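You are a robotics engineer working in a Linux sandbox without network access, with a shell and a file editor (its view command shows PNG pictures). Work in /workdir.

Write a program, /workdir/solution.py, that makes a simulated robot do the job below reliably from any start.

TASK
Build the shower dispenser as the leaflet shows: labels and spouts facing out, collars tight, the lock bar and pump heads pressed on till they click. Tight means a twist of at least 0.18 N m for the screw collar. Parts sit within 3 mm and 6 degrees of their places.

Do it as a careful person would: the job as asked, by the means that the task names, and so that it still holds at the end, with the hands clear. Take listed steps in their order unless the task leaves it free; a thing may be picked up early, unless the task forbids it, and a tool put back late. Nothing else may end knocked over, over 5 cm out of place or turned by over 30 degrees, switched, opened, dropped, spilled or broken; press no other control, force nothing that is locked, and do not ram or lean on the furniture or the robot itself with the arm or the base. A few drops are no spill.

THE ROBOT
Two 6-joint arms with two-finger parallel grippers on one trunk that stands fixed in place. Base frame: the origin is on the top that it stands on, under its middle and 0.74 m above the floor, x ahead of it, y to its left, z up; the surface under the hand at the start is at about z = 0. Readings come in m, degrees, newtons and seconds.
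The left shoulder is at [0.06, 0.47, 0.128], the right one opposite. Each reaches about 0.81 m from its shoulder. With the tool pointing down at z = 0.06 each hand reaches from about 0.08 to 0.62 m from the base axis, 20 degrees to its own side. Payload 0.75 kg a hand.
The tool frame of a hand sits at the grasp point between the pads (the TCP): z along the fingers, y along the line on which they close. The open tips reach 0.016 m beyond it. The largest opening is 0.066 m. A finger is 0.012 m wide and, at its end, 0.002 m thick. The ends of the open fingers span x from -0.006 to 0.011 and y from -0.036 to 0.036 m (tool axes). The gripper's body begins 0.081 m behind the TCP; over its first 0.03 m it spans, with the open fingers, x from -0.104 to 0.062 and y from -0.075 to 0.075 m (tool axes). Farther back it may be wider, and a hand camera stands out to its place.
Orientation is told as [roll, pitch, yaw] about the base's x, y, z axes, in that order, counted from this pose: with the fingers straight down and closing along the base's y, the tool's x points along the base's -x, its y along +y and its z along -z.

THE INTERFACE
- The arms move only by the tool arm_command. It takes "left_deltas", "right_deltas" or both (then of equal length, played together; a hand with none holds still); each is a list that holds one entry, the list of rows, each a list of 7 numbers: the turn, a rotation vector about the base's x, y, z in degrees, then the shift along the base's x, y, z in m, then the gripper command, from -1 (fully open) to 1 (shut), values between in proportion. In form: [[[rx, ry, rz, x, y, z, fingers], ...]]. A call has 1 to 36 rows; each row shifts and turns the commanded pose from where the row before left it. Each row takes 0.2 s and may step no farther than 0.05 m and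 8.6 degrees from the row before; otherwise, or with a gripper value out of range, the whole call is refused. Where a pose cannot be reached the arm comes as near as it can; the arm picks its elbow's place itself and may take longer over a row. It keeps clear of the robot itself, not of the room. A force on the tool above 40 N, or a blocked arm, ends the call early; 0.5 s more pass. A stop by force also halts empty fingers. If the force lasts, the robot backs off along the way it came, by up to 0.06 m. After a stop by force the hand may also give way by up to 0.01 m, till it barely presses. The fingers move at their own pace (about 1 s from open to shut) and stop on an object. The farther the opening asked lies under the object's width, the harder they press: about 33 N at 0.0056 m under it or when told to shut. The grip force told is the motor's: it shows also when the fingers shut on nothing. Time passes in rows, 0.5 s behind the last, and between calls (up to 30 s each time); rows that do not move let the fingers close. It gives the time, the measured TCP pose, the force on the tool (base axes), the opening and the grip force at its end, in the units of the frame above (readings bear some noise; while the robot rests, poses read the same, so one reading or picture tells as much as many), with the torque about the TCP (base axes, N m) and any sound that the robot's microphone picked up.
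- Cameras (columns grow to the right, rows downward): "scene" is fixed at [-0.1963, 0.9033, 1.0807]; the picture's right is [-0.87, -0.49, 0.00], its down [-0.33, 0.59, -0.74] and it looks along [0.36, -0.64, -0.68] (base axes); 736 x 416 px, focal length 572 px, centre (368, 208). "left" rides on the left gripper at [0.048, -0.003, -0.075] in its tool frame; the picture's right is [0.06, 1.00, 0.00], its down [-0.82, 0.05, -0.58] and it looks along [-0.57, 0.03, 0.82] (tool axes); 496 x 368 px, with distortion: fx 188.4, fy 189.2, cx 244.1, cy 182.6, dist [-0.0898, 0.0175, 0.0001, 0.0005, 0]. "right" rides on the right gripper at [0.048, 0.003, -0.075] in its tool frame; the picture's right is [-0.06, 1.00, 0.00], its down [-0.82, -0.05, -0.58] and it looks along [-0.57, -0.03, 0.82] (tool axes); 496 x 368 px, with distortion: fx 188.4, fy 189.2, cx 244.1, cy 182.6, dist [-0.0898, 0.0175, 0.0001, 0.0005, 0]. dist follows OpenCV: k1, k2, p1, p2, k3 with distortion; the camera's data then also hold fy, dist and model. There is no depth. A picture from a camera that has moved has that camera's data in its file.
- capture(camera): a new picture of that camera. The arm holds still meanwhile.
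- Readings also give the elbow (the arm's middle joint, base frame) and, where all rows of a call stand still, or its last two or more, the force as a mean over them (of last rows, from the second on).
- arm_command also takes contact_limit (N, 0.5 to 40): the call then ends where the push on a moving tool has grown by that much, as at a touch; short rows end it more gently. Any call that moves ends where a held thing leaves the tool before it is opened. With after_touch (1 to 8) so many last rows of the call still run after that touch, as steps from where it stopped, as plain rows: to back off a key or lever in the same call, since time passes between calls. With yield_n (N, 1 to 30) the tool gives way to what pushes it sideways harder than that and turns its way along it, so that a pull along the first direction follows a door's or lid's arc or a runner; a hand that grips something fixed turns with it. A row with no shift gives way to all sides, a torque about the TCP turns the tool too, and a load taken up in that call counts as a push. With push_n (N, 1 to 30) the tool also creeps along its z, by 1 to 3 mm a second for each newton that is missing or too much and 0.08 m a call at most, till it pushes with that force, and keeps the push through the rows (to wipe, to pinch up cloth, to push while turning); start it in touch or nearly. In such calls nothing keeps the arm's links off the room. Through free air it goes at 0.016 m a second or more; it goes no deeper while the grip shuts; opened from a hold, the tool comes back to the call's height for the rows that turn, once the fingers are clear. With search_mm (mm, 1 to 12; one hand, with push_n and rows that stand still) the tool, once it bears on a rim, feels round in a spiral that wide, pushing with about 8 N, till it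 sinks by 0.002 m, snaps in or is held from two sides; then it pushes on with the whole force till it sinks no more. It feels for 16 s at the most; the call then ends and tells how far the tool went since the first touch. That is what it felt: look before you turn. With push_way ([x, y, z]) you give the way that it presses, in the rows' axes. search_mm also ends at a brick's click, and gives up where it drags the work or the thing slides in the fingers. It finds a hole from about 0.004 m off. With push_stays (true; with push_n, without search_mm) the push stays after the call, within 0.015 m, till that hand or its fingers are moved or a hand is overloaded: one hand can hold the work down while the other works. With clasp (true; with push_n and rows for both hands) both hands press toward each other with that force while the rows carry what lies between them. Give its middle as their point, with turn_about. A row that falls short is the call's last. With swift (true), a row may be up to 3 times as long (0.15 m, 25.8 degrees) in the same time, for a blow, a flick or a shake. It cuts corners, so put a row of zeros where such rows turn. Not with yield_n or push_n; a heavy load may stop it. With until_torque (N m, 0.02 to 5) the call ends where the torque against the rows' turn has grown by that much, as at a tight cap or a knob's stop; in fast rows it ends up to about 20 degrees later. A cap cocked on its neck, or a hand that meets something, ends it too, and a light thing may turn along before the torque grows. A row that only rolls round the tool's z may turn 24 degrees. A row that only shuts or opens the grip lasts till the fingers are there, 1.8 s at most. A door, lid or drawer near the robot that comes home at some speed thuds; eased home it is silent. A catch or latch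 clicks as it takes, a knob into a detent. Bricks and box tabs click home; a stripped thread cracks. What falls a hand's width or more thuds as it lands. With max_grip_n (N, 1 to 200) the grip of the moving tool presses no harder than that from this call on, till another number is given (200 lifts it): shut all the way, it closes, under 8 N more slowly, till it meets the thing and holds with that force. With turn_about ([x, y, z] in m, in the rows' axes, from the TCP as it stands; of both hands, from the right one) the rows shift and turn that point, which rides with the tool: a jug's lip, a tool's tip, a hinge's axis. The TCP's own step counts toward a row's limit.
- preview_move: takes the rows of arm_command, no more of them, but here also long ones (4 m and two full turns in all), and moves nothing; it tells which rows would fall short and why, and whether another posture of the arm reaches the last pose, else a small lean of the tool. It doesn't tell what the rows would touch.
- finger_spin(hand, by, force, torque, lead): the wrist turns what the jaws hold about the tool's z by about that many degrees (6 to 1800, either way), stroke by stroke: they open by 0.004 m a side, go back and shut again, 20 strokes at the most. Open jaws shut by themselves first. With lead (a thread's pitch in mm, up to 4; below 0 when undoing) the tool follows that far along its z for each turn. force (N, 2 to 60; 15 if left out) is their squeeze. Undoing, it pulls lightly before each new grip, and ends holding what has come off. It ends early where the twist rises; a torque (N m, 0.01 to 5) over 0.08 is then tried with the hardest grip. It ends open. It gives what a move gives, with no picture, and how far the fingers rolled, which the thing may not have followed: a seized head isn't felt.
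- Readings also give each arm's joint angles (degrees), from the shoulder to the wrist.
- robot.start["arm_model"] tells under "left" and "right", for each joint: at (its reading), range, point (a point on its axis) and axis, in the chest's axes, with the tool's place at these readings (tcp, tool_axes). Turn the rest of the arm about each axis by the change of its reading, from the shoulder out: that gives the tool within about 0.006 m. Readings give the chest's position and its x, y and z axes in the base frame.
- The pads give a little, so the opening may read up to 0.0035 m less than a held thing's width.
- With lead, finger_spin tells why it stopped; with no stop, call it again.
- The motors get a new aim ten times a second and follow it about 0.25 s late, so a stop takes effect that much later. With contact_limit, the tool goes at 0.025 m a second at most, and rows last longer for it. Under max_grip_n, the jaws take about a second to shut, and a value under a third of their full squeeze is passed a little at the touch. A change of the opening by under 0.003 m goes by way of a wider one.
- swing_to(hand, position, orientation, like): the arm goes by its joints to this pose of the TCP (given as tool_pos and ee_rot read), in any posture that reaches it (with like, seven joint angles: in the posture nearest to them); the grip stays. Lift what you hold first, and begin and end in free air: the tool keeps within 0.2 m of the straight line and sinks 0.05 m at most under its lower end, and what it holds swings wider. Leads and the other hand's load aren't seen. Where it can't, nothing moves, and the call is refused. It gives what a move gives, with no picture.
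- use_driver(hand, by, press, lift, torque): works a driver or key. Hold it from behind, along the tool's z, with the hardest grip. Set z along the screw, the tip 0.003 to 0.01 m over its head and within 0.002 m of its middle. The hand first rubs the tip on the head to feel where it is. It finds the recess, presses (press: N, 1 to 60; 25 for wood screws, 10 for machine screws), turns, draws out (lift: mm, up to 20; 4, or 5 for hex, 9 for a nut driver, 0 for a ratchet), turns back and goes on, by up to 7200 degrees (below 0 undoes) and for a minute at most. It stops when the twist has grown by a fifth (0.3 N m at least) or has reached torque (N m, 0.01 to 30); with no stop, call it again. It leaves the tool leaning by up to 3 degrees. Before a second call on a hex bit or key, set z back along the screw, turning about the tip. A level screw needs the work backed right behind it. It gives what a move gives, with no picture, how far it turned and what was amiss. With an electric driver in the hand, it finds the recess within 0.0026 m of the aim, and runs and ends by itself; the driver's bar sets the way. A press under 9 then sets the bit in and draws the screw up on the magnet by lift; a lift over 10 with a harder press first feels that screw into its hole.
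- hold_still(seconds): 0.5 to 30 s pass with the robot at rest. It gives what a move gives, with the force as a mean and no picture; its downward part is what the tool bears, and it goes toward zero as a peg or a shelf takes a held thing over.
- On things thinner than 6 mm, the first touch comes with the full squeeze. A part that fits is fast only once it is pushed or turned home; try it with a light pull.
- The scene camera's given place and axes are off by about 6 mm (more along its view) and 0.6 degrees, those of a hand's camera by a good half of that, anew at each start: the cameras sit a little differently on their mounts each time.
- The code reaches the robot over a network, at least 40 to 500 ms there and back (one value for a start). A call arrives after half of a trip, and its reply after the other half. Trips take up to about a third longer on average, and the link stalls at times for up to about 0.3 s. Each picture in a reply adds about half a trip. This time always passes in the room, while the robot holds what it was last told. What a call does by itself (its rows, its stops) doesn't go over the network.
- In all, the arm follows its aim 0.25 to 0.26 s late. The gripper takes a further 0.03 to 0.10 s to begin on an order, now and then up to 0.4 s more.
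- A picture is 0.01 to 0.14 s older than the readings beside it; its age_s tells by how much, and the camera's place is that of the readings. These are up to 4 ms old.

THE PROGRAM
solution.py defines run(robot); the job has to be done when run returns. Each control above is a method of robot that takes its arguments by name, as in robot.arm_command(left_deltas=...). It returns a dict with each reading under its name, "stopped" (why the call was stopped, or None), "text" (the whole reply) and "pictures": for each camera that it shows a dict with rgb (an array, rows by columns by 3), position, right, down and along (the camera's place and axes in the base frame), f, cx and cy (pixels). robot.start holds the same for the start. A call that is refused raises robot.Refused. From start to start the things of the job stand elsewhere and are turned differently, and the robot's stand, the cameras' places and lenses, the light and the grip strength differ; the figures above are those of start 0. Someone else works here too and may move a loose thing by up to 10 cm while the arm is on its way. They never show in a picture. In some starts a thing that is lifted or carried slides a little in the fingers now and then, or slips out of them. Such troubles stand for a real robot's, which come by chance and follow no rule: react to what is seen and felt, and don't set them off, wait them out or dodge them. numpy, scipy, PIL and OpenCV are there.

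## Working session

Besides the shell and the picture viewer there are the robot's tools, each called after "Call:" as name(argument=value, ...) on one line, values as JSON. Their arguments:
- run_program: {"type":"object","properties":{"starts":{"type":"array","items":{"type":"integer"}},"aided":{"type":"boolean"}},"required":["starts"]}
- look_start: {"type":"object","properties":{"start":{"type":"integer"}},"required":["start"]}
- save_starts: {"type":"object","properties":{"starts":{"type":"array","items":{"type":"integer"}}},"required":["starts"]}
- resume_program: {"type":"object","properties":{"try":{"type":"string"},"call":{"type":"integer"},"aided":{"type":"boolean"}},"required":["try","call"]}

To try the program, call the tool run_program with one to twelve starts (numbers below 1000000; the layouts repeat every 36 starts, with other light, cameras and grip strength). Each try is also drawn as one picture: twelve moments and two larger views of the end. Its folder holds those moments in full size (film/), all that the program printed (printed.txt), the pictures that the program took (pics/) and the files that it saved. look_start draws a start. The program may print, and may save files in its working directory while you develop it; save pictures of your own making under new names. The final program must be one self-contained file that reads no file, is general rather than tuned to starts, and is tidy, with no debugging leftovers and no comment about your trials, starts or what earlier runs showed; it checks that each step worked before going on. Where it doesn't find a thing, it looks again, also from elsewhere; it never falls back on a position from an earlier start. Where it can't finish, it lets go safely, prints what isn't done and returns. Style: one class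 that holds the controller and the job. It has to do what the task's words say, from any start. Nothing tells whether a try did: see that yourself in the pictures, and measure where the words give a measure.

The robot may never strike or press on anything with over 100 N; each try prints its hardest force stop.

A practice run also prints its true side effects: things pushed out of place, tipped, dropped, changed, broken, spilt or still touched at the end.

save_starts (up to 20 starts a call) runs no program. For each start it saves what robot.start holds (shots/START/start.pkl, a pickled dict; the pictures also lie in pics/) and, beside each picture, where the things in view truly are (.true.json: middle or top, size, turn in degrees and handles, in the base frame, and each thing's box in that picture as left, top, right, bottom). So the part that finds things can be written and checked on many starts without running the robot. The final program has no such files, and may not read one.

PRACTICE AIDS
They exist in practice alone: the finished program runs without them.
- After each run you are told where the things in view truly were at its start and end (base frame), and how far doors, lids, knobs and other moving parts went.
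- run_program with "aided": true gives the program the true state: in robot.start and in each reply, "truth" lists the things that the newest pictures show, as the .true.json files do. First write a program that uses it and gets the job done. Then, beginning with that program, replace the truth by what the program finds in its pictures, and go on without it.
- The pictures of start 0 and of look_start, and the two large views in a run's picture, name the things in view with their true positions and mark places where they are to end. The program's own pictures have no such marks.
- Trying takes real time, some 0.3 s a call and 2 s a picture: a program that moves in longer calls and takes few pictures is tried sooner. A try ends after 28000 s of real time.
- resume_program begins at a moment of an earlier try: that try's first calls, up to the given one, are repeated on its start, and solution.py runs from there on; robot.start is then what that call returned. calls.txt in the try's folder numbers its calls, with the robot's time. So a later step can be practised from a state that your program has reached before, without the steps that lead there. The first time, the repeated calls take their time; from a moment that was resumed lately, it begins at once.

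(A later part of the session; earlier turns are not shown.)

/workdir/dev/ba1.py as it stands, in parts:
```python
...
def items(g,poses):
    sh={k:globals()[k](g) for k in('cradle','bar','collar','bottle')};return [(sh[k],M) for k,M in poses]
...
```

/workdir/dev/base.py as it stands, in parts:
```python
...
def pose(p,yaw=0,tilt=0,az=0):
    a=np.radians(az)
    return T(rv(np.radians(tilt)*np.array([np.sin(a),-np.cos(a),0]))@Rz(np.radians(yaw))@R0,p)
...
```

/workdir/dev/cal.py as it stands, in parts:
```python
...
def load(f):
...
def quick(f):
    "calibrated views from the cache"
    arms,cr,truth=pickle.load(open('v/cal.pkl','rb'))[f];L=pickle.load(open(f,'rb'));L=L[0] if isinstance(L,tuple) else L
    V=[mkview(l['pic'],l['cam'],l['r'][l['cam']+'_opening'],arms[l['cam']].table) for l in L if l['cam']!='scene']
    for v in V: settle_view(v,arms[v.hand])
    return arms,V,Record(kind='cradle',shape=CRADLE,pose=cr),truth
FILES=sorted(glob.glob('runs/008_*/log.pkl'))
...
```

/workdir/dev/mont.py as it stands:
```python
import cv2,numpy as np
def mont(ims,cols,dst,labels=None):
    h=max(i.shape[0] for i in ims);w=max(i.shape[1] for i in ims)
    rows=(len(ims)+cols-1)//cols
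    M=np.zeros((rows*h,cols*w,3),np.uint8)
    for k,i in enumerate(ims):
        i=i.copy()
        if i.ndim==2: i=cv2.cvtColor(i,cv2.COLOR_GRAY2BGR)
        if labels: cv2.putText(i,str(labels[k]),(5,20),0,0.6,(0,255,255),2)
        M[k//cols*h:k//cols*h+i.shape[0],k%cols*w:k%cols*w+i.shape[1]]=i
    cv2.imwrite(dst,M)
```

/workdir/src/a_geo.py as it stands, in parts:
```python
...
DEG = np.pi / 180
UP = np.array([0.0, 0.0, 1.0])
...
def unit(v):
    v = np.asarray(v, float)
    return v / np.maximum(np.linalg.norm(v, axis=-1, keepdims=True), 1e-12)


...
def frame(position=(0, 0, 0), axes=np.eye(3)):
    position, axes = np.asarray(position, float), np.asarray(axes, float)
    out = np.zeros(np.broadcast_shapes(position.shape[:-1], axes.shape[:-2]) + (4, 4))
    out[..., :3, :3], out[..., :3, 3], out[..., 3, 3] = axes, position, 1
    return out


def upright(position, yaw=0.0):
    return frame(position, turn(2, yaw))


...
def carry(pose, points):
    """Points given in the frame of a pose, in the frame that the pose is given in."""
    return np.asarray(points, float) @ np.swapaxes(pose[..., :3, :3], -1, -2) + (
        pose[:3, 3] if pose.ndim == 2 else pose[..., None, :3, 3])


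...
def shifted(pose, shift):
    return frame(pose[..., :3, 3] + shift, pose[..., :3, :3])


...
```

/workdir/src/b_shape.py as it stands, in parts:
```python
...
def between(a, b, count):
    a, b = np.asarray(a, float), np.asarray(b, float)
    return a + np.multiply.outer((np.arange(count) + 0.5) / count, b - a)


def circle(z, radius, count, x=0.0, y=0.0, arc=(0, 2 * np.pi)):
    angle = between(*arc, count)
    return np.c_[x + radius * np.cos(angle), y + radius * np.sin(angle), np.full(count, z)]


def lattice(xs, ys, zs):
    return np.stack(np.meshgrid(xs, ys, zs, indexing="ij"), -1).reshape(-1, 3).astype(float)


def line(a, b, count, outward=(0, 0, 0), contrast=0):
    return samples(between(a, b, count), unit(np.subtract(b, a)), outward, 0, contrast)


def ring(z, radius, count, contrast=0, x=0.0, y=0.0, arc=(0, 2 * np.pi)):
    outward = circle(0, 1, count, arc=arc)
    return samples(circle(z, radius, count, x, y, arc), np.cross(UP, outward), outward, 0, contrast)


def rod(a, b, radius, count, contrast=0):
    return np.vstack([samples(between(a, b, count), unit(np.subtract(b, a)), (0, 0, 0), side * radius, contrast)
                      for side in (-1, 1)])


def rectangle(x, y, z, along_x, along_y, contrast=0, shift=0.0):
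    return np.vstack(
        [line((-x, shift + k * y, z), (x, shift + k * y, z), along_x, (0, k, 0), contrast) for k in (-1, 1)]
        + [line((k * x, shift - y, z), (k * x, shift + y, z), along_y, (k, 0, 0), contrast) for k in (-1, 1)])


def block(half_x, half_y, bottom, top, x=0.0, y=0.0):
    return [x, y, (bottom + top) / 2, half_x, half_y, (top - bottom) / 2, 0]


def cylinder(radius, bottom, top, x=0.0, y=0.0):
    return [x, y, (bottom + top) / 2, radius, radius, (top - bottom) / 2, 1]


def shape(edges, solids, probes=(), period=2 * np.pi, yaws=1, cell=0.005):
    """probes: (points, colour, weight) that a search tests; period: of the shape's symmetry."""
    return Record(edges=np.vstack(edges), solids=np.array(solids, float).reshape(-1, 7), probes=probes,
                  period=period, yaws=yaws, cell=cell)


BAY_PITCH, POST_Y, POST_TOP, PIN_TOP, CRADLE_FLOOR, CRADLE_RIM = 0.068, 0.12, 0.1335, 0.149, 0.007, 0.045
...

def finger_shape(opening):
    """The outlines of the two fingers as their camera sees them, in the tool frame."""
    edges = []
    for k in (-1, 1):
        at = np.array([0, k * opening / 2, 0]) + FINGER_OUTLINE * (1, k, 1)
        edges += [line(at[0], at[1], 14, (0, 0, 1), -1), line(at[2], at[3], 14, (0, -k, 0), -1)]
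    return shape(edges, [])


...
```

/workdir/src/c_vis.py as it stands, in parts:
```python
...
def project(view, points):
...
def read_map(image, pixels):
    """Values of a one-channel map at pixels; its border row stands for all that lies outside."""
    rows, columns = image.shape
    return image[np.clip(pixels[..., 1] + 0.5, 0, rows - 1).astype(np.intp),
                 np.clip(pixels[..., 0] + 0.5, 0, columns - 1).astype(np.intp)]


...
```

```bash
cd /workdir && cat src/d_cal.py dev/lib.py dev/cal.py dev/ex4.py
```

```text
# ------------------------------------------------------------- calibration
# The readings come from the motors, so each joint is off by a small angle; the arm's foot and
# its camera sit a little off too. All this is found from pictures of the fingers and the cradle.

ERROR_SPREAD = np.r_[np.array([1.2, 1.0, 1.2, 3.0, 2.0, 2.0]) * DEG, [0.4 * DEG] * 3, [0.005] * 3,
                     0.3 * DEG, 0.3 * DEG, 0.01 * DEG, 0.003, 0.003, 0.001]
CRADLE, CRADLE_AREA = cradle_shape(), (0.12, 0.42, -0.3, 0.3)


def set_errors(arm, errors):
    """errors: six joint offsets, then a step of the camera, then a step of the arm's foot."""
    shoulder = frame(SHOULDER[arm.hand])
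    arm.offsets = errors[:6]
    arm.mount = CAMERA_MOUNT[arm.hand] @ nudged(np.eye(4), errors[6:12])
    arm.foot = nudged(shoulder, errors[12:]) @ inverse(shoulder)


def true_tool(arm, joints):
    """Where the tool truly is when the motors read these joint angles."""
    return arm.foot @ tool_pose(arm.hand, joints + arm.offsets)


def motor_joints(arm, pose):
    """What the motors read when the tool truly is at this pose."""
    return joints_for(arm.hand, inverse(arm.foot) @ pose) - arm.offsets


def settle_view(view, arm):
    """Gives a picture the camera pose, and the finger mask, that the arm's calibration implies."""
    view.tool = true_tool(arm, view.joints)
    view.pose = view.tool @ arm.mount
    view.mask = finger_mask(view)


def sighting(view, fit, wobble):
    """A fitted pose as seen from the camera, weighted for a camera pose that wobbles a little."""
    lever = np.eye(6)
    lever[3:, :3] = np.cross(np.eye(3), fit.pose[:3, 3] - view.pose[:3, 3]).T
    spread = fit.spread + lever @ np.diag(np.repeat(wobble, 3) ** 2) @ lever.T
    back = np.kron(np.eye(2), fit.pose[:3, :3])
    return Record(view=view, seen=inverse(view.pose) @ fit.pose, worth=fit.seen * fit.match ** 4,
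                  weight=np.linalg.inv(np.linalg.cholesky(back.T @ spread @ back)))


def sight_fingers(views):
    """Where the open fingers are, seen from their camera; the median picture drops the background."""
    view = Record(**{**vars(views[0]), "image": np.median([one.image for one in views], 0)})
    fingers = finger_shape(np.mean([one.opening for one in views]))
    across = np.linspace(-0.009, 0.009, 19)
    poses = shifted(view.tool, lattice(across, across, 2 * across) @ view.pose[:3, :3].T)
    light = log_colours(view.image).mean(2)
    inside, outside = (read_map(light, project(view, carry(poses, fingers.edges[:, :3] + k * fingers.edges[:, 6:9])))
                       for k in (-0.001, 0.001))
    best = poses[np.minimum(outside - inside, 0.5).mean(1).argmax()]
    fit = fit_pose(Record(shape=fingers, pose=best), [view], [0.5 * DEG] * 3 + [0.01] * 3, masked=False)
    return sighting(view, fit, (0.05 * DEG, 0.0002)) if fit.match > 0.7 else None


def sight_cradle(view, guesses, slack, reaches):
    fits = [fit_pose(Record(shape=CRADLE, pose=pose), [view], slack, reaches=reaches) for pose in guesses]
    fits = [fit for fit in fits if fit.seen > 80 and fit.match > 0.55]
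    if not fits:
        return None
    fit = max(fits, key=lambda one: one.match)
    fit.pose = fit.pose @ upright((0, 0, 0), np.pi * (fit.pose[0, 0] < 0))
    return sighting(view, fit, (0.07 * DEG, 0.0003))


def calibrate(arms, cradle, sightings):
    """Sets the arms' errors and the cradle's pose so as to explain the sightings best."""
    groups = [(arm, [one for one in sightings if one.view.hand == arm.hand]) for arm in arms.values()]
    ordered = [one for arm, own in groups for one in [arm.fingers] + own]
    weights = np.array([one.weight for one in ordered])

    def misfits(values):
        cradle.pose = upright((*values[:2], 0), values[2])
        errors = []
        for (arm, own), part in zip(groups, values[3:].reshape(2, -1)):
            set_errors(arm, part)
            errors.append(arm.mount @ arm.fingers.seen[None])
            if own:
                tools = true_tool(arm, np.array([one.view.joints for one in own]))
                errors.append(inverse(cradle.pose) @ tools @ arm.mount @ np.array([one.seen for one in own]))
        errors = np.concatenate(errors)
        return (weights @ np.c_[rotvec(errors[:, :3, :3]), errors[:, :3, 3]][..., None])[..., 0]

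    spread = np.r_[10, 10, 10, ERROR_SPREAD, ERROR_SPREAD]
    values = np.r_[cradle.pose[:2, 3], yaw_of(cradle.pose), np.zeros(2 * len(ERROR_SPREAD))]
    for scale in (1e3, 30, 10, 5, 4, 4):
        misfit = misfits(values)
        trust = np.repeat(1 / (1 + (misfit ** 2).sum(1) / scale ** 2), 6)
        slope = np.array([(misfits(values + 1e-6 * one) - misfit).ravel() / 1e-6 for one in np.eye(len(values))])
        values -= np.linalg.solve(slope * trust @ slope.T + np.diag(spread ** -2.0),
                                  slope * trust @ misfit.ravel() + values / spread ** 2)
    for one, misfit in zip(ordered, misfits(values)):
        one.misfit = np.linalg.norm(misfit)


def calibrate_on_cradle(arms, views):
    """Finds the cradle in the pictures and calibrates both arms on it. Gives it and its sightings."""
    sightings = []
    for view in views:
        guesses = [one.pose for one in search(CRADLE, [view], [], CRADLE_AREA, count=3) if one.score > 0.3]
        sightings.append(sight_cradle(view, guesses, [4 * DEG] * 3 + [0.015] * 3, (9, 7, 5, 4, 3, 2, 2, 1.5)))
    sightings = sorted(filter(None, sightings), key=lambda one: -one.worth)
    if not sightings:
        return None, []
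    cradle = Record(kind="cradle", shape=CRADLE, pose=sightings[0].view.pose @ sightings[0].seen)
    sightings = [one for one in sightings if apart(one.view.pose @ one.seen, cradle.pose) < 0.05]
    for _ in range(1):
        calibrate(arms, cradle, sightings)
        for view in views:
            settle_view(view, arms[view.hand])
        sightings = list(filter(None, (sight_cradle(view, [cradle.pose], [1.5 * DEG] * 3 + [0.005] * 3, (4, 3, 2, 1.5, 1.5))
                                       for view in views)))
    calibrate(arms, cradle, sightings)
    for view in views:
        settle_view(view, arms[view.hand])
    return cradle, [one for one in sightings if one.misfit < 6]
import os;os.environ["OMP_NUM_THREADS"]=os.environ["OPENBLAS_NUM_THREADS"]="1"
import sys,pickle,glob,time,json
sys.path.insert(0,'/workdir/dev')
for f in sorted(glob.glob('/workdir/src/[a-z]_*.py')): exec(compile(open(f).read(),f,'exec'),globals())
from mont import mont
np.set_printoptions(suppress=True,linewidth=220,precision=2)
def mkview(pic,hand,opening,table=None):
    u,_,v=np.linalg.svd(np.c_[pic['right'],pic['down'],pic['along']]);C=frame(pic['position'],u@v)
    w=Record(hand=hand,image=pic['rgb'].astype(np.float32),pose=C,tool=C@inverse(CAMERA_MOUNT[hand]),opening=opening,dist=np.array(pic['dist']),focal=np.array([pic['f'],pic['fy']]),centre=np.array([pic['cx'],pic['cy']]))
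    w.joints=joints_for(hand,w.tool);w.mask=finger_mask(w)
    if table is not None: w.colours=colour_maps(w.image,table)
    return w
def draw(v,things,s=2,box=None,gamma=.8,mask=False,others=None):
    x0,y0,x1,y1=box or (0,0,496,368)
    im=(255*(v.image[...,::-1]/255.)**gamma)
    if mask: im[v.mask>0]=im[v.mask>0]*.7+(0,60,0)
    im=cv2.resize(im[y0:y1,x0:x1].astype(np.uint8),None,fx=s,fy=s,interpolation=cv2.INTER_CUBIC)
    S=gather(things if others is None else others)
    for t in things:
        P=edge_points(t.shape.edges,t.pose,v.pose[:3,3])[0];P=P[~hidden_by(S,v.pose[:3,3],P)]
        for u in project(v,P):
            if abs(u).max()<2000: cv2.circle(im,tuple((((u-(x0,y0)+.5)*s-.5)*16).astype(int)),14,(0,0,255),-1,16,4)
    return im
from lib import *
def load(f):
    L=pickle.load(open(f,'rb'));L=L[0] if isinstance(L,tuple) else L;L=[l for l in L if l['cam']!='scene']
    arms={h:Record(hand=h,offsets=np.zeros(6),mount=CAMERA_MOUNT[h],foot=np.eye(4)) for h in SIDE}
    V=[mkview(l['pic'],l['cam'],l['r'][l['cam']+'_opening']) for l in L]
    for h in SIDE:
        own=[v for v in V if v.hand==h];tb=np.median([table_colour(v.image) for v in own],0);arms[h].table=tb
        for v in own: v.colours=colour_maps(v.image,tb)
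        arms[h].fingers=sight_fingers(own[:7])
        arms[h].mount=inverse(arms[h].fingers.seen)
        for v in own: settle_view(v,arms[h])
    truth={}
    for l in L:
        for t in l['truth'] or []:
            if not any(t['name']==k[0] and np.linalg.norm(np.subtract(t['centre'],k[1]))<.004 for k in truth): truth[(t['name'],tuple(t['centre']))]=t
    return arms,V,list(truth.values())

def quick(f):
    "calibrated views from the cache"
    arms,cr,truth=pickle.load(open('v/cal.pkl','rb'))[f];L=pickle.load(open(f,'rb'));L=L[0] if isinstance(L,tuple) else L
    V=[mkview(l['pic'],l['cam'],l['r'][l['cam']+'_opening'],arms[l['cam']].table) for l in L if l['cam']!='scene']
    for v in V: settle_view(v,arms[v.hand])
    return arms,V,Record(kind='cradle',shape=CRADLE,pose=cr),truth
FILES=sorted(glob.glob('runs/008_*/log.pkl'))
if __name__=='__main__':
  out={}
  for f in FILES+['runs/005_start0/log.pkl','runs/006_start35/log.pkl']:
    t0=time.time();arms,V,truth=load(f);t1=time.time()
    cr,S=calibrate_on_cradle(arms,[v for v in V if v.opening>.06])
    print(f[9:-8],cr.pose[:2,3]*1e3,round(yaw_of(cr.pose)/DEG,2),'t',round(time.time()-t0,1),[(((a.foot@frame(SHOULDER[h]))[:3,3]-SHOULDER[h])*1e3).round(1).tolist() for h,a in arms.items()],[(len(x),np.round(np.median(x),1).item(),np.round(max(x),1).item()) for x in [[o.misfit for o in S if o.view.hand==h] for h in SIDE]])
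    for a in arms.values(): a.fingers=None
    out[f]=(arms,cr.pose,truth)
  pickle.dump(out,open('v/cal.pkl','wb'))

import pickle,time
def pose_of(r,h): return frame(r[h+'_tool_pos'],Rotation.from_euler('xyz',r[h+'_ee_rot'],degrees=True).as_matrix()@TOOL_DOWN)
def run(robot):
    np.set_printoptions(suppress=True,linewidth=200,precision=2)
    t0=time.time();cmd={};log=[];mv=[]
    def note(h,r,tag):
        q=joints_for(h,pose_of(r,h));mv.append(dict(h=h,tag=tag,q=q,c=cmd[h].copy(),F=r[h+'_force'],M=r[h+'_torque'],t=r['clock'],stop=r['stopped']))
    for h,s in SIDE.items():
        P=tool_at((.3,.42*s,.27),-90*DEG*s)
        r=robot.swing_to(hand=h,position=P[:3,3].tolist(),orientation=[0,0,-90*s]);cmd[h]=joints_for(h,P);note(h,r,'swing')
        print(r['clock'],r['text'][:300] if s>0 else '')
    def go(h,q,tag='',hold=0):
        t=np.linspace(0,1,200)[:,None];P=tool_pose(h,cmd[h]+t*(q-cmd[h]))
        d=np.maximum(np.linalg.norm(np.diff(P[:,:3,3],axis=0),axis=1)/.04,np.linalg.norm(rotvec(P[1:,:3,:3]@P[:-1,:3,:3].transpose(0,2,1)),axis=1)/(8*DEG))
        d=np.r_[0,np.cumsum(d)];n=max(1,int(np.ceil(d[-1])));P=tool_pose(h,cmd[h]+np.interp(np.linspace(0,d[-1],n+1),d,t[:,0])[:,None]*(q-cmd[h]))
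        rows=[]
        for a,b in zip(P,P[1:]): x=step_between(a,b);rows.append([*(x[:3]/DEG).tolist(),*x[3:].tolist(),-1])
        rows+=[[0,0,0,0,0,0,-1]]*hold
        for i in range(0,len(rows),36): r=robot.arm_command(**{h+'_deltas':[rows[i:i+36]]})
        cmd[h]=q;note(h,r,tag);return r
    for h,s in SIDE.items():
        for x,y,z,yaw,lean in[(.30,.50,.235,-90,0),(.30,.34,.235,-90,0),(.28,.18,.235,-90,0),(.27,.03,.235,-90,0),(.25,-.04,.235,-85,22),(.2,.05,.27,-150,-15),(.3,.1,.235,-170,0),(.2,.3,.235,-170,0),
              (.17,.22,.235,-20,0),(.27,.05,.235,0,0),(.33,.1,.27,0,25),(.42,.2,.235,0,10),(.42,.45,.235,0,10)]:
            q=joints_for(h,tool_at((x,y*s,z),yaw*DEG*s,lean*DEG))
            if joint_margin(q)<0: print('out',h,x,y,q/DEG);continue
            r=go(h,q,'move',1)
            c=robot.capture(camera=h)
            log.append(dict(cam=h,pic=c['pictures'][h],r={k:v for k,v in r.items() if k not in('pictures','text','truth')},truth=c.get('truth')))
        for P in(tool_at((.3,.2*s,.235),-60*DEG*s),tool_at((.33,.4*s,.235),-60*DEG*s)):
            q=joints_for(h,P);go(h,q,'move')
            for k in(1,-1,1,-1):
                go(h,q+k*np.array([1,1.5,-1.5,1.5,1.5,1.5])*DEG*(1 if s>0 else np.array([1,1,-1,1,1,1])),'wig',s>0)
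    pickle.dump((log,mv,robot.start),open('log.pkl','wb'))
    print(mv[-1]['t'],time.time()-t0,[m['stop'] for m in mv if m['stop']])
```

```bash
cd /workdir && cat dev/dim.py dev/t.py dev/v1.py dev/mont.py; ls runs; ls runs/008_start1; ls start0/pics; cat start0/pics/000_scene.json | head -50
```

```text
from cal import *
def fitdims(make,G,cases,slack,reaches=(4,3,2,2,1.5),sig=.003,masked=True):
    "cases: list of (pose, views, others); make(G)->{tag:edges},solids"
    keys=list(G);G0=dict(G);poses=[c[0].copy() for c in cases]
    def sh(g):
        e,s=make(Record(**{k:v/1e3 for k,v in g.items()}));return shape(list(e.values()),s),np.concatenate([[k]*len(v) for k,v in e.items()])
    for reach in reaches:
        S,tags=sh(G);alt=[sh({**G,k:G[k]+.01})[0] for k in keys];H=np.eye(len(keys))/(sig*1e3)**2;b=-H@np.array([G[k]-G0[k] for k in keys]);st={};back=[]
        for n,(p0,views,others) in enumerate(cases):
            pose=poses[n];K=np.diag(1/np.array(slack)**2);Hh=np.zeros((6+len(keys),)*2);Hh[:6,:6]=K;bb=np.r_[K@step_between(pose,p0),np.zeros(len(keys))]
            B=gather([Record(shape=S,pose=pose)]+others)
            for v in views:
                eye=v.pose[:3,3];P,D,O=edge_points(S.edges,pose,eye);ok=(read_map(v.mask,project(v,P))==0)
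                if ok.sum()<4: continue
                ok&=~hidden_by(B,eye,P)
                if ok.sum()<4: continue
                P=P[ok];off,nr,w=trace_edges(v,P,D[ok],O[ok],S.edges[ok,10],reach);U=project(v,P)
                g=((project(v,P+1e-5*np.eye(3)[:,None])-U)*nr).sum(-1).T/1e-5
                J=np.c_[np.cross(P-pose[:3,3],g),g,np.array([((edge_points(a.edges,pose,eye)[0][ok]-P)*g).sum(1)/.01 for a in alt]).T]
                t=w/(1+(off/(.3*reach))**2);Hh+=J.T@(J*t[:,None]);bb+=J.T@(t*off)
                for k in set(tags[ok]): st.setdefault(str(k),[]).append(np.c_[off,w][tags[ok]==k])
            I=np.linalg.inv(Hh[:6,:6]);H=H+Hh[6:,6:]-Hh[6:,:6]@I@Hh[:6,6:];b=b+bb[6:]-Hh[6:,:6]@I@bb[:6];back.append((I,bb[:6],Hh[:6,6:]))
        x=np.linalg.solve(H,b)
        for k,d in zip(keys,x): G[k]+=d
        for n,(I,b6,C) in enumerate(back): poses[n]=nudged(poses[n],I@(b6-C@x))
    print(' '.join(f'{k}={G[k]:.2f}({s:.2f})' for k,s in zip(keys,np.sqrt(np.diag(np.linalg.inv(H))))))
    print(' '.join(f'{k}:{len(x)}/{((x[:,1]>.3)&(abs(x[:,0])<.8)).mean():.2f}' for k,x in sorted((k,np.concatenate(x)) for k,x in st.items())))
    return sh(G)[0],poses
def near(V,p,d): return [v for v in V if np.linalg.norm(v.pose[:3,3]-p)<d]
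def crop(v,things,p,r=45,s=4):
    u=np.clip(project(v,np.array(p,float)),r,(496-r,368-r)).astype(int);return draw(v,things,s,(u[0]-r,u[1]-r,u[0]+r,u[1]+r))
def inview(v,p): return not read_map(v.mask,project(v,np.array(p,float)))
SETS={f:quick(f) for f in FILES[::2]+['runs/006_start35/log.pkl']}
SETS['runs/006_start35/log.pkl'][1][13:]=SETS['runs/006_start35/log.pkl'][1][13:20]+SETS['runs/006_start35/log.pkl'][1][32:]
def cases(name,z=0,dyaw=0,d=.33,pick=lambda T:T):
    o=[]
    for f,(arms,V,cr,truth) in SETS.items():
        for t in pick([t for t in truth if name in t['name']]):
            p=np.r_[t['centre'][:2]+wrapped(cr.pose[:2,3],.05),z];o.append((upright(p,(t['yaw']+dyaw)*DEG),near(V,p,d),[cr]))
    return o
def show(S,poses,C,z,n=4,r=45,s=4):
    c=sorted([(np.linalg.norm(v.pose[:3,3]-p[:3,3]-z*UP),k,j) for k,(p,cs) in enumerate(zip(poses,C)) for j,v in enumerate(cs[1]) if inview(v,p[:3,3]+z*UP)])
    return [crop(C[k][1][j],[Record(shape=S,pose=poses[k])],poses[k][:3,3]+z*UP,r,s) for _,k,j in [c[i] for i in (0,2,5,12,30)[:n]]]
from dim import *
ims=[];lab=[];rows=[]
for name in('white','green','orange'):
  out=[]
  for pose,V,_ in cases(name,0,0,.45):
    for k in range(4):
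        P=pose@upright((0,0,0),k*np.pi/2);c=carry(P,np.array([[.025,0,.07]]))[0]
        g=carry(P,lattice([.025],np.linspace(-.03,.03,90),np.linspace(.13,0,195))).reshape(90,195,3).swapaxes(0,1)
        sc=[((unit(v.pose[:3,3]-c)@P[:3,0])/np.linalg.norm(v.pose[:3,3]-c)*(1-read_map(v.mask,project(v,g)).mean())**4,i) for i,v in enumerate(V)]
        v=V[max(sc)[1]];u=project(v,g).astype(np.float32)
        if len(out)<12: out.append(cv2.remap(v.image,u,None,1)[...,::-1].astype(np.uint8))
        w=cv2.remap(v.colours['warmth'],u,None,1);l=cv2.remap(v.colours['light'],u,None,1);rows.append((name,k,round(max(sc)[0],1),np.median(w[75:120,27:63]),np.median(w[160:180,27:63]),np.median(w[22:40,27:63]),np.median(l[160:180,27:63])))
  ims+=out
mont(ims,12,'v/a.png',[i%4 for i in range(36)])
for n in('white','green','orange'):
  for k in range(4): print(n,k,np.array([r[3:] for r in rows if r[:2]==(n,k) and r[2]>.8]).T.round(2).tolist() if 0 else [np.array([r[j] for r in rows if r[:2]==(n,k) and r[2]>.8]) for j in (3,4,6)][:3 if k==1 else 2].__repr__().replace('array','').replace(', dtype=float32','').replace('\n',''))
from cal import *
arms,V,cr,truth=quick('runs/006_start35/log.pkl')
def rect(v,p,half,size=330,up=UP):
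    "virtual upright camera aimed at p"
    z=unit(np.array(p)-v.pose[:3,3]);x=unit(np.cross(z,up));y=np.cross(z,x);g=np.linspace(-half,half,size)
    P=np.array(p)+g[None,:,None]*x+g[:,None,None]*y
    im=cv2.remap(v.image,project(v,P).astype(np.float32),None,cv2.INTER_CUBIC)
    return (255*(np.clip(im[...,::-1],0,255)/255)**.75).astype(np.uint8)
if __name__=='__main__':
  def best(p,n,r=.02):
    c=[(np.linalg.norm(v.pose[:3,3]-p),i) for i,v in enumerate(V) if not read_map(v.mask,project(v,np.array(p)+lattice([-r,r],[-r,r],[0]))).any()]
    return [i for d,i in sorted(c)[:n]]
  ims=[];lab=[]
  for p,half,n,r in(((.395,-.29,.16),.035,3,.008),((.395,-.35,.16),.035,1,.008),((.395,-.23,.08),.08,2,.008),((.468,-.052,.01),.04,3,.015),((.425,.114,.12),.05,2,.02),((.14,.16,.11),.06,1,.02)):
    for i in best(p,n,r): ims.append(rect(V[i],p,half));lab.append(i)
  mont(ims,4,'v/a.png',lab)
import cv2,numpy as np
def mont(ims,cols,dst,labels=None):
    h=max(i.shape[0] for i in ims);w=max(i.shape[1] for i in ims)
    rows=(len(ims)+cols-1)//cols
    M=np.zeros((rows*h,cols*w,3),np.uint8)
    for k,i in enumerate(ims):
        i=i.copy()
        if i.ndim==2: i=cv2.cvtColor(i,cv2.COLOR_GRAY2BGR)
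        if labels: cv2.putText(i,str(labels[k]),(5,20),0,0.6,(0,255,255),2)
        M[k//cols*h:k//cols*h+i.shape[0],k%cols*w:k%cols*w+i.shape[1]]=i
    cv2.imwrite(dst,M)
002_start1
004_start0
005_start0
006_start35
007_start2
007_start35
008_start1
008_start11
008_start13
008_start17
008_start22
008_start24
008_start3
008_start31
008_start33
008_start4
008_start6
008_start8
calls.txt
film
film.png
log.pkl
pics
printed.txt
solution.py
000_left.json
000_left.png
000_right.json
000_right.png
000_scene.json
000_scene.png
{"position": [-0.1963, 0.9033, 1.0807], "right": [-0.8709, -0.4914, 0.0], "down": [-0.332, 0.5883, -0.7373], "along": [0.3624, -0.6422, -0.6755], "f": 571.5, "cx": 368.0, "cy": 208.0, "age_s": 0.104}
```

View /workdir/start0/pics/000_scene.png

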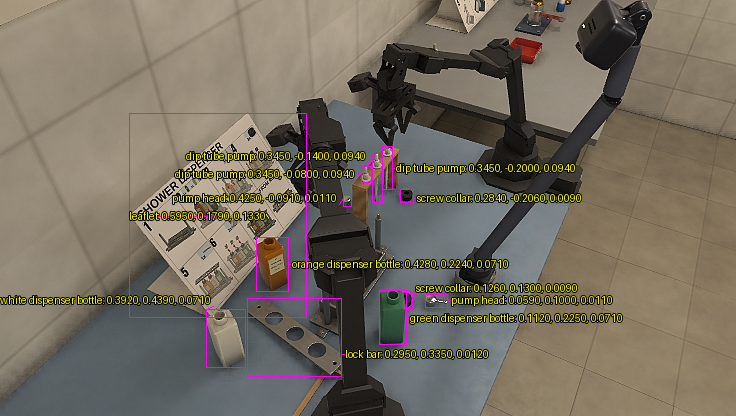

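```bash
cd /workdir && cat > dev/t.py <<'E'
from cal import *
ims=[];ims2=[]
for f in FILES:
    arms,V,cr,truth=quick(f)
    t=[t for t in truth if t['name']=='leaflet'][0];P=upright(np.r_[t['centre'][:2],0],(t['yaw']+90)*DEG)
    a=np.linspace(0,1,300)[:,None,None];b=np.linspace(.21,-.21,420)[None,:,None]
    g=np.array([.053,0,.262])*(1-a)+a*np.array([-.0964,0,.005])+b*np.array([0,1,0]);g=carry(P,g.reshape(-1,3)).reshape(300,420,3)
    v=max(V,key=lambda v:(1-read_map(v.mask,project(v,g))).mean()**3/np.linalg.norm(v.pose[:3,3]-g[150,210]))
    ims.append((255*(cv2.remap(v.image,project(v,g).astype(np.float32),None,2)[...,::-1].clip(0,255)/255)**.7).astype(np.uint8))
    g=carry(cr.pose,lattice([-.031],np.linspace(.11,-.11,420),np.linspace(.05,0,96))).reshape(420,96,3).swapaxes(0,1)
    v=max(V,key=lambda v:(1-read_map(v.mask,project(v,g))).mean()**3*unit(g[48,210]-v.pose[:3,3])[0])
    ims2.append((255*(cv2.remap(v.image,project(v,g).astype(np.float32),None,2)[...,::-1].clip(0,255)/255)**.7).astype(np.uint8))
mont([np.vstack(x) for x in zip(ims,ims2)],4,'v/a.png')
E
python3 dev/t.py
```

```text
(no output)
```

View /workdir/v/a.png

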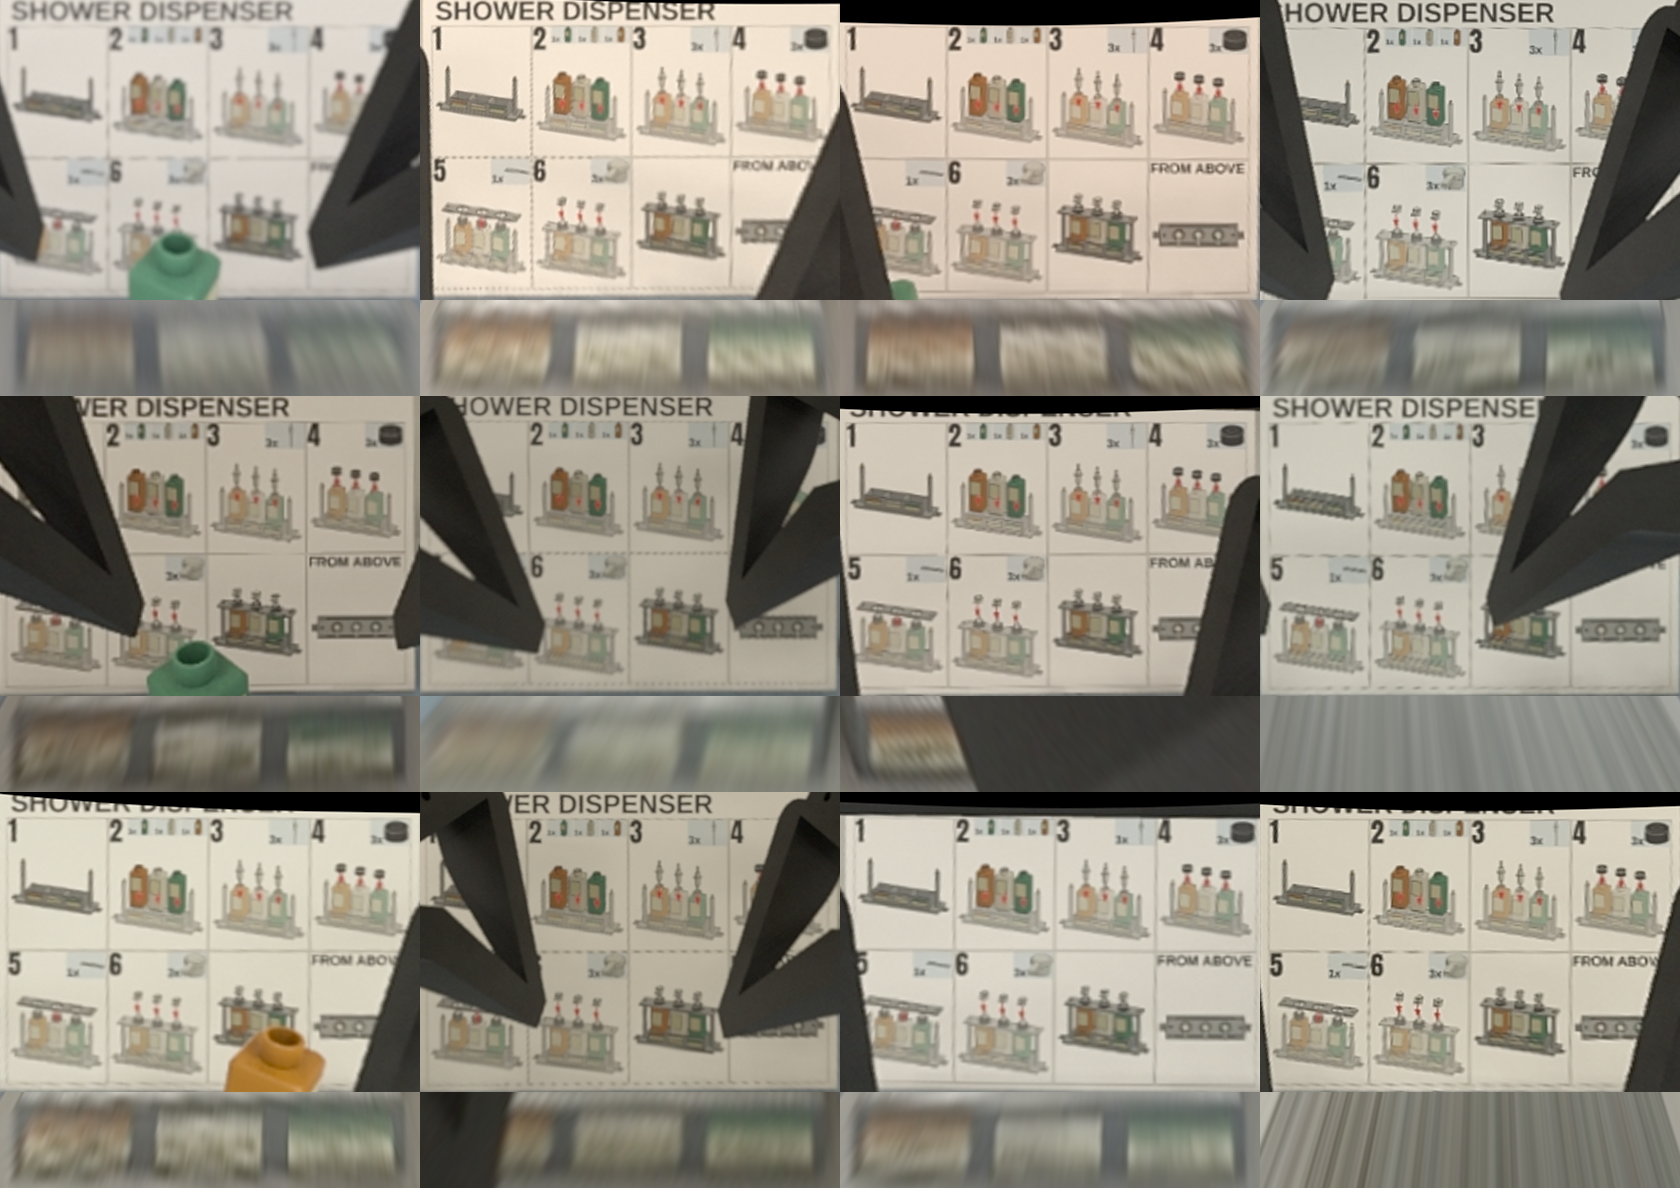

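```bash
cd /workdir && python3 - <<'E'
s=open('src/b_shape.py').read()
new='''
BOTTLE_TOP, BOTTLE_HALF, NECK_RADIUS = 0.141, 0.0248, 0.0128
RACK_TOP, RACK_PITCH, TUBE_END, PUMP_TOP = 0.136, 0.06, -0.125, 0.04
COLLAR_RADIUS, COLLAR_TOP, HEAD_TOP, BAR_THICKNESS, REST_TOP = 0.0172, 0.0185, 0.021, 0.006, 0.014


def bottle_shape(colour):
    """Origin: the middle of its foot. The label is on its -x face."""
    inner = BOTTLE_HALF - 0.005
    edges = [rod((x, y, 0.01), (x, y, 0.118), 0.005, 10) for x in (-inner, inner) for y in (-inner, inner)]
    edges += [ring(BOTTLE_TOP, 0.0102, 16, -1), rod((0, 0, 0.127), (0, 0, 0.139), NECK_RADIUS, 2)]
    for k in (-1, 1):
        edges += [line((-inner, k * BOTTLE_HALF, z), (inner, k * BOTTLE_HALF, z), 5, (0, k, 0)) for z in (0.0027, 0.1217)]
        edges += [line((k * BOTTLE_HALF, -inner, z), (k * BOTTLE_HALF, inner, z), 5, (k, 0, 0)) for z in (0.0027, 0.1217)]
    solids = [block(BOTTLE_HALF, inner, 0.0027, 0.1217), block(inner, BOTTLE_HALF, 0.0027, 0.1217),
              block(0.0232, 0.0232, 0, 0.1235), cylinder(NECK_RADIUS, 0.12, BOTTLE_TOP - 0.001)]
    corners = [-0.02, 0.02]
    probes = [(lattice(corners, corners, [0.12]), colour, 2), (lattice(corners, corners, [0.02, 0.07]), colour, 1),
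              (circle(0.135, 0.008, 3), colour, 0.5), (circle(0.125, 0.048, 8), "not " + colour, 1)]
    return shape(edges, solids, probes, np.pi / 2, 6)


def pump_shape():
    """Origin: the underside of its flange."""
    edges = [ring(0.003, 0.0132, 20, 1), rod((0, 0, 0.005), (0, 0, 0.021), 0.0068, 4), ring(0.0215, 0.0062, 8),
             rod((0, 0, 0.025), (0, 0, 0.039), 0.0039, 4), rod((0, 0, -0.045), (0, 0, -0.12), 0.0025, 8, 1)]
    solids = [cylinder(0.0132, 0, 0.003), cylinder(0.0068, 0, 0.0215), cylinder(0.0039, 0, PUMP_TOP),
              cylinder(0.008, -0.03, 0), cylinder(0.0025, TUBE_END, 0)]
    probes = [(np.r_[circle(0.003, 0.009, 6), between((0, 0, 0.01), (0, 0, 0.04), 3)], "pale", 1),
              (circle(0.003, 0.02, 8), "not pale", 1)]
    return shape(edges, solids, probes, 0, 1, 0.003)


def rack_shape():
    edges = [rectangle(0.02, 0.095, RACK_TOP, 4, 16)]
    edges += [line((x, y, 0.005), (x, y, 0.13), 6) for x in (-0.02, 0.02) for y in (-0.095, 0.095)]
    solids = [block(0.02, 0.095, RACK_TOP - 0.008, RACK_TOP)] + [block(0.02, 0.00475, 0, RACK_TOP, y=y) for y in (-0.09025, 0.09025)]
    probes = [(lattice([-0.014, 0.014], [-0.088, -0.03, 0.03, 0.088], [RACK_TOP]), "wood", 2),
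              (lattice([-0.012, 0.012], [-0.09, 0.09], [0.02, 0.07]), "wood", 1),
              (lattice([-0.04, 0.04], [-0.06, 0, 0.06], [RACK_TOP]), "not wood", 1)]
    return shape(edges, solids, probes, np.pi, 36, 0.006)


def collar_shape():
    edges = [ring(COLLAR_TOP - 0.0007, COLLAR_RADIUS, 20, -1), ring(0.002, COLLAR_RADIUS, 20, -1),
             rod((0, 0, 0.003), (0, 0, 0.017), COLLAR_RADIUS, 3, -1)]
    probes = [(circle(0.014, 0.0125, 8), "dark", 1), (circle(0.009, 0.028, 12), "not dark", 1)]
    return shape(edges, [cylinder(COLLAR_RADIUS, 0.002, COLLAR_TOP - 0.0007)], probes, 0, 1, 0.004)


def head_shape():
    """Origin: the middle of its underside. The spout points along -x."""
    edges = [ring(0.0185, 0.0126, 20, 1, arc=(-2.75, 2.75)), rod((0, 0, 0.002), (0, 0, 0.015), 0.0106, 3, 1),
             ring(0.001, 0.0106, 14, 1), rod((-0.014, 0, 0.018), (-0.036, 0, 0.018), 0.0034, 7, 1),
             line((-0.0374, -0.002, 0.018), (-0.0374, 0.002, 0.018), 2, (-1, 0, 0), 1)]
    solids = [cylinder(0.0106, 0, 0.018), cylinder(0.0126, 0.0165, 0.0185), cylinder(0.01, 0.018, HEAD_TOP),
              block(0.0135, 0.0027, 0.0155, 0.0205, x=-0.0235)]
    probes = [(np.r_[circle(0.018, 0.007, 6), [(0, 0, 0.006)]], "pale", 1),
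              (between((-0.016, 0, 0.018), (-0.036, 0, 0.018), 4), "pale", 0.6),
              (np.r_[circle(0.012, 0.023, 8, arc=(-2.4, 2.4)), lattice([-0.03], [-0.012, 0.012], [0.018])], "table", 1)]
    return shape(edges, solids, probes, 2 * np.pi, 24, 0.004)


def bar_shape():
    """Origin: the middle of its underside."""
    edges = [rectangle(0.027, 0.132, z, 5, 20) for z in (0.0005, BAR_THICKNESS)]
    edges += [ring(z, 0.0195, 16, y=k * BAY_PITCH) for k in (-1, 0, 1) for z in (BAR_THICKNESS,)]
    edges += [ring(BAR_THICKNESS, 0.0038, 6, y=k * POST_Y) for k in (-1, 1)]
    solids = [block(0.00375, 0.132, 0, BAR_THICKNESS, x=k * 0.02325) for k in (-1, 1)]
    solids += [block(0.027, half, 0, BAR_THICKNESS, y=k * y) for k in (-1, 1) for half, y in ((0.0145, 0.034), (0.0143, 0.1018))]
    probes = [(np.r_[lattice([-0.018, 0.018], [-0.122, -0.1, -0.034, 0.034, 0.1, 0.122], [0.005]),
                     lattice([-0.023, 0.023], [-0.068, 0, 0.068], [0.005])], "plain", 1),
              (np.r_[lattice([-0.04, 0.04], np.linspace(-0.12, 0.12, 5), [0.003]),
                     lattice([-0.015, 0.015], [-0.146, 0.146], [0.003])], "not plain", 0.8),
              (lattice([-0.008, 0.008], [-0.068, 0, 0.068], [0.005]), "not plain", 0.4)]
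    return shape(edges, solids, probes, np.pi, 45, 0.006)


def rest_shape():
    """The low wooden trestle on the table."""
    edges = [rectangle(0.0055, 0.09, 0.01, 0, 10)] + [rectangle(0.035, 0.004, REST_TOP, 6, 1, 0, y) for y in (-0.098, 0.098)]
    solids = [block(0.0055, 0.1, 0, 0.01)] + [block(0.035, 0.004, 0, REST_TOP, y=y) for y in (-0.098, 0.098)]
    probes = [(lattice([0], np.linspace(-0.09, 0.09, 7), [0.008]), "wood", 1),
              (lattice([-0.028, -0.015, 0.015, 0.028], [-0.098, 0.098], [0.01]), "wood", 1),
              (lattice([-0.022, 0.022], [-0.12, -0.07, 0, 0.07, 0.12], [0.008]), "not wood", 1)]
    return shape(edges, solids, probes, np.pi, 45, 0.005)


def leaflet_shape():
    """A tent card that faces along -x."""
    foot, top, half = np.array([-0.0964, 0, 0.005]), np.array([0.053, 0, 0.262]), np.array([0, 0.21, 0])
    edges = [line(foot - half, foot + half, 30, (-1, 0, 0), 1), line(top - half, top + half, 10, (1, 0, 1), 1)]
    edges += [line(foot + k * half, top + k * half, 20, (0, k, 0), 1) for k in (-1, 1)]
    solids = [block((0.096 - x) / 2, 0.21, 0, z, x=(0.096 + x) / 2)
              for (x, _, _), (_, _, z) in zip(between(foot, top, 8) - (0.004, 0, 0), between(foot, top, 8) + 0.012 * UP)]
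    face = between(foot, top, 12)
    probes = [(shifted(frame(face[[0, 3, 7]])[:, None], between(-1.1 * half, 1.1 * half, 5))[..., :3, 3].reshape(-1, 3), "pale", 1),
              (lattice([-0.12], np.linspace(-0.2, 0.2, 7), [0]), "table", 1),
              (np.r_[face[:2] + 1.12 * half, face[:2] - 1.12 * half], "table", 0.7)]
    return shape(edges, solids, probes, 2 * np.pi, 60, 0.015)


def finger_shape(opening):'''
s=s.replace('\n\ndef finger_shape(opening):',new,1)
open('src/b_shape.py','w').write(s)
E
cat > dev/t.py <<'E'
import json,glob,numpy as np,collections
D=collections.defaultdict(list)
for s in range(36):
    seen={}
    for f in glob.glob(f'shots/{s}/pics/*.true.json')+glob.glob(f'shots/{s}/*.true.json'):
        d=json.load(open(f));d=d if isinstance(d,list) else d.get('things',d)
        for t in d: seen[(t['name'],tuple(t['centre']))]=t
    for t in seen.values(): D[t['name']].append([*t['centre'],t.get('yaw',0)])
np.set_printoptions(suppress=True,precision=3,linewidth=200)
for k,v in D.items(): v=np.array(v);print(k,len(v),v.min(0),v.max(0))
print(np.array(D['leaflet'])[:,[0,1,3]].T);print(t)
E
python3 dev/t.py
```

```text
orange dispenser bottle 36 [   0.01    -0.12     0.071 -180.   ] [  0.454   0.63    0.071 171.   ]
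dip tube pump 108 [  0.345  -0.5     0.094 -90.   ] [  0.395  -0.08    0.094 -90.   ]
white dispenser bottle 36 [   0.088   -0.007    0.071 -168.   ] [  0.514   0.443   0.071 179.   ]
green dispenser bottle 36 [   0.083   -0.114    0.071 -179.   ] [  0.498   0.539   0.071 174.   ]
screw collar 108 [   0.03    -0.625    0.009 -176.   ] [  0.548   0.146   0.009 175.   ]
pump head 104 [   0.019   -0.598    0.011 -178.   ] [  0.599   0.216   0.011 180.   ]
lock bar 36 [   0.057    0.006    0.003 -175.   ] [  0.494   0.502   0.017 170.   ]
leaflet 27 [  0.576  -0.19    0.133 -97.   ] [  0.664   0.208   0.133 -72.   ]
[[  0.595   0.629   0.6     0.601   0.576   0.664   0.635   0.605   0.604   0.599   0.613   0.662   0.639   0.579   0.656   0.587   0.639   0.587   0.638   0.61    0.653   0.616   0.584   0.639
    0.651   0.639   0.638]
 [  0.179  -0.147  -0.088   0.013  -0.19    0.057   0.087  -0.109   0.034  -0.088   0.045   0.201  -0.002  -0.054  -0.036   0.046   0.165   0.208   0.023  -0.109   0.112   0.044   0.022  -0.015
   -0.035   0.114   0.083]
 [-87.    -89.    -93.    -88.    -88.    -90.    -83.    -87.    -84.    -72.    -90.    -90.    -91.    -90.    -87.    -88.    -91.    -94.    -92.    -96.    -87.    -94.    -89.    -89.
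  -88.    -91.    -97.   ]]
{'name': 'leaflet', 'centre': [0.638, 0.083, 0.133], 'size': [0.42, 0.193, 0.265], 'yaw': -97.0, 'tilt': 0, 'foot_top_z': [0.0, 0.265], 'box': [123, 197, 332, 341]}
```

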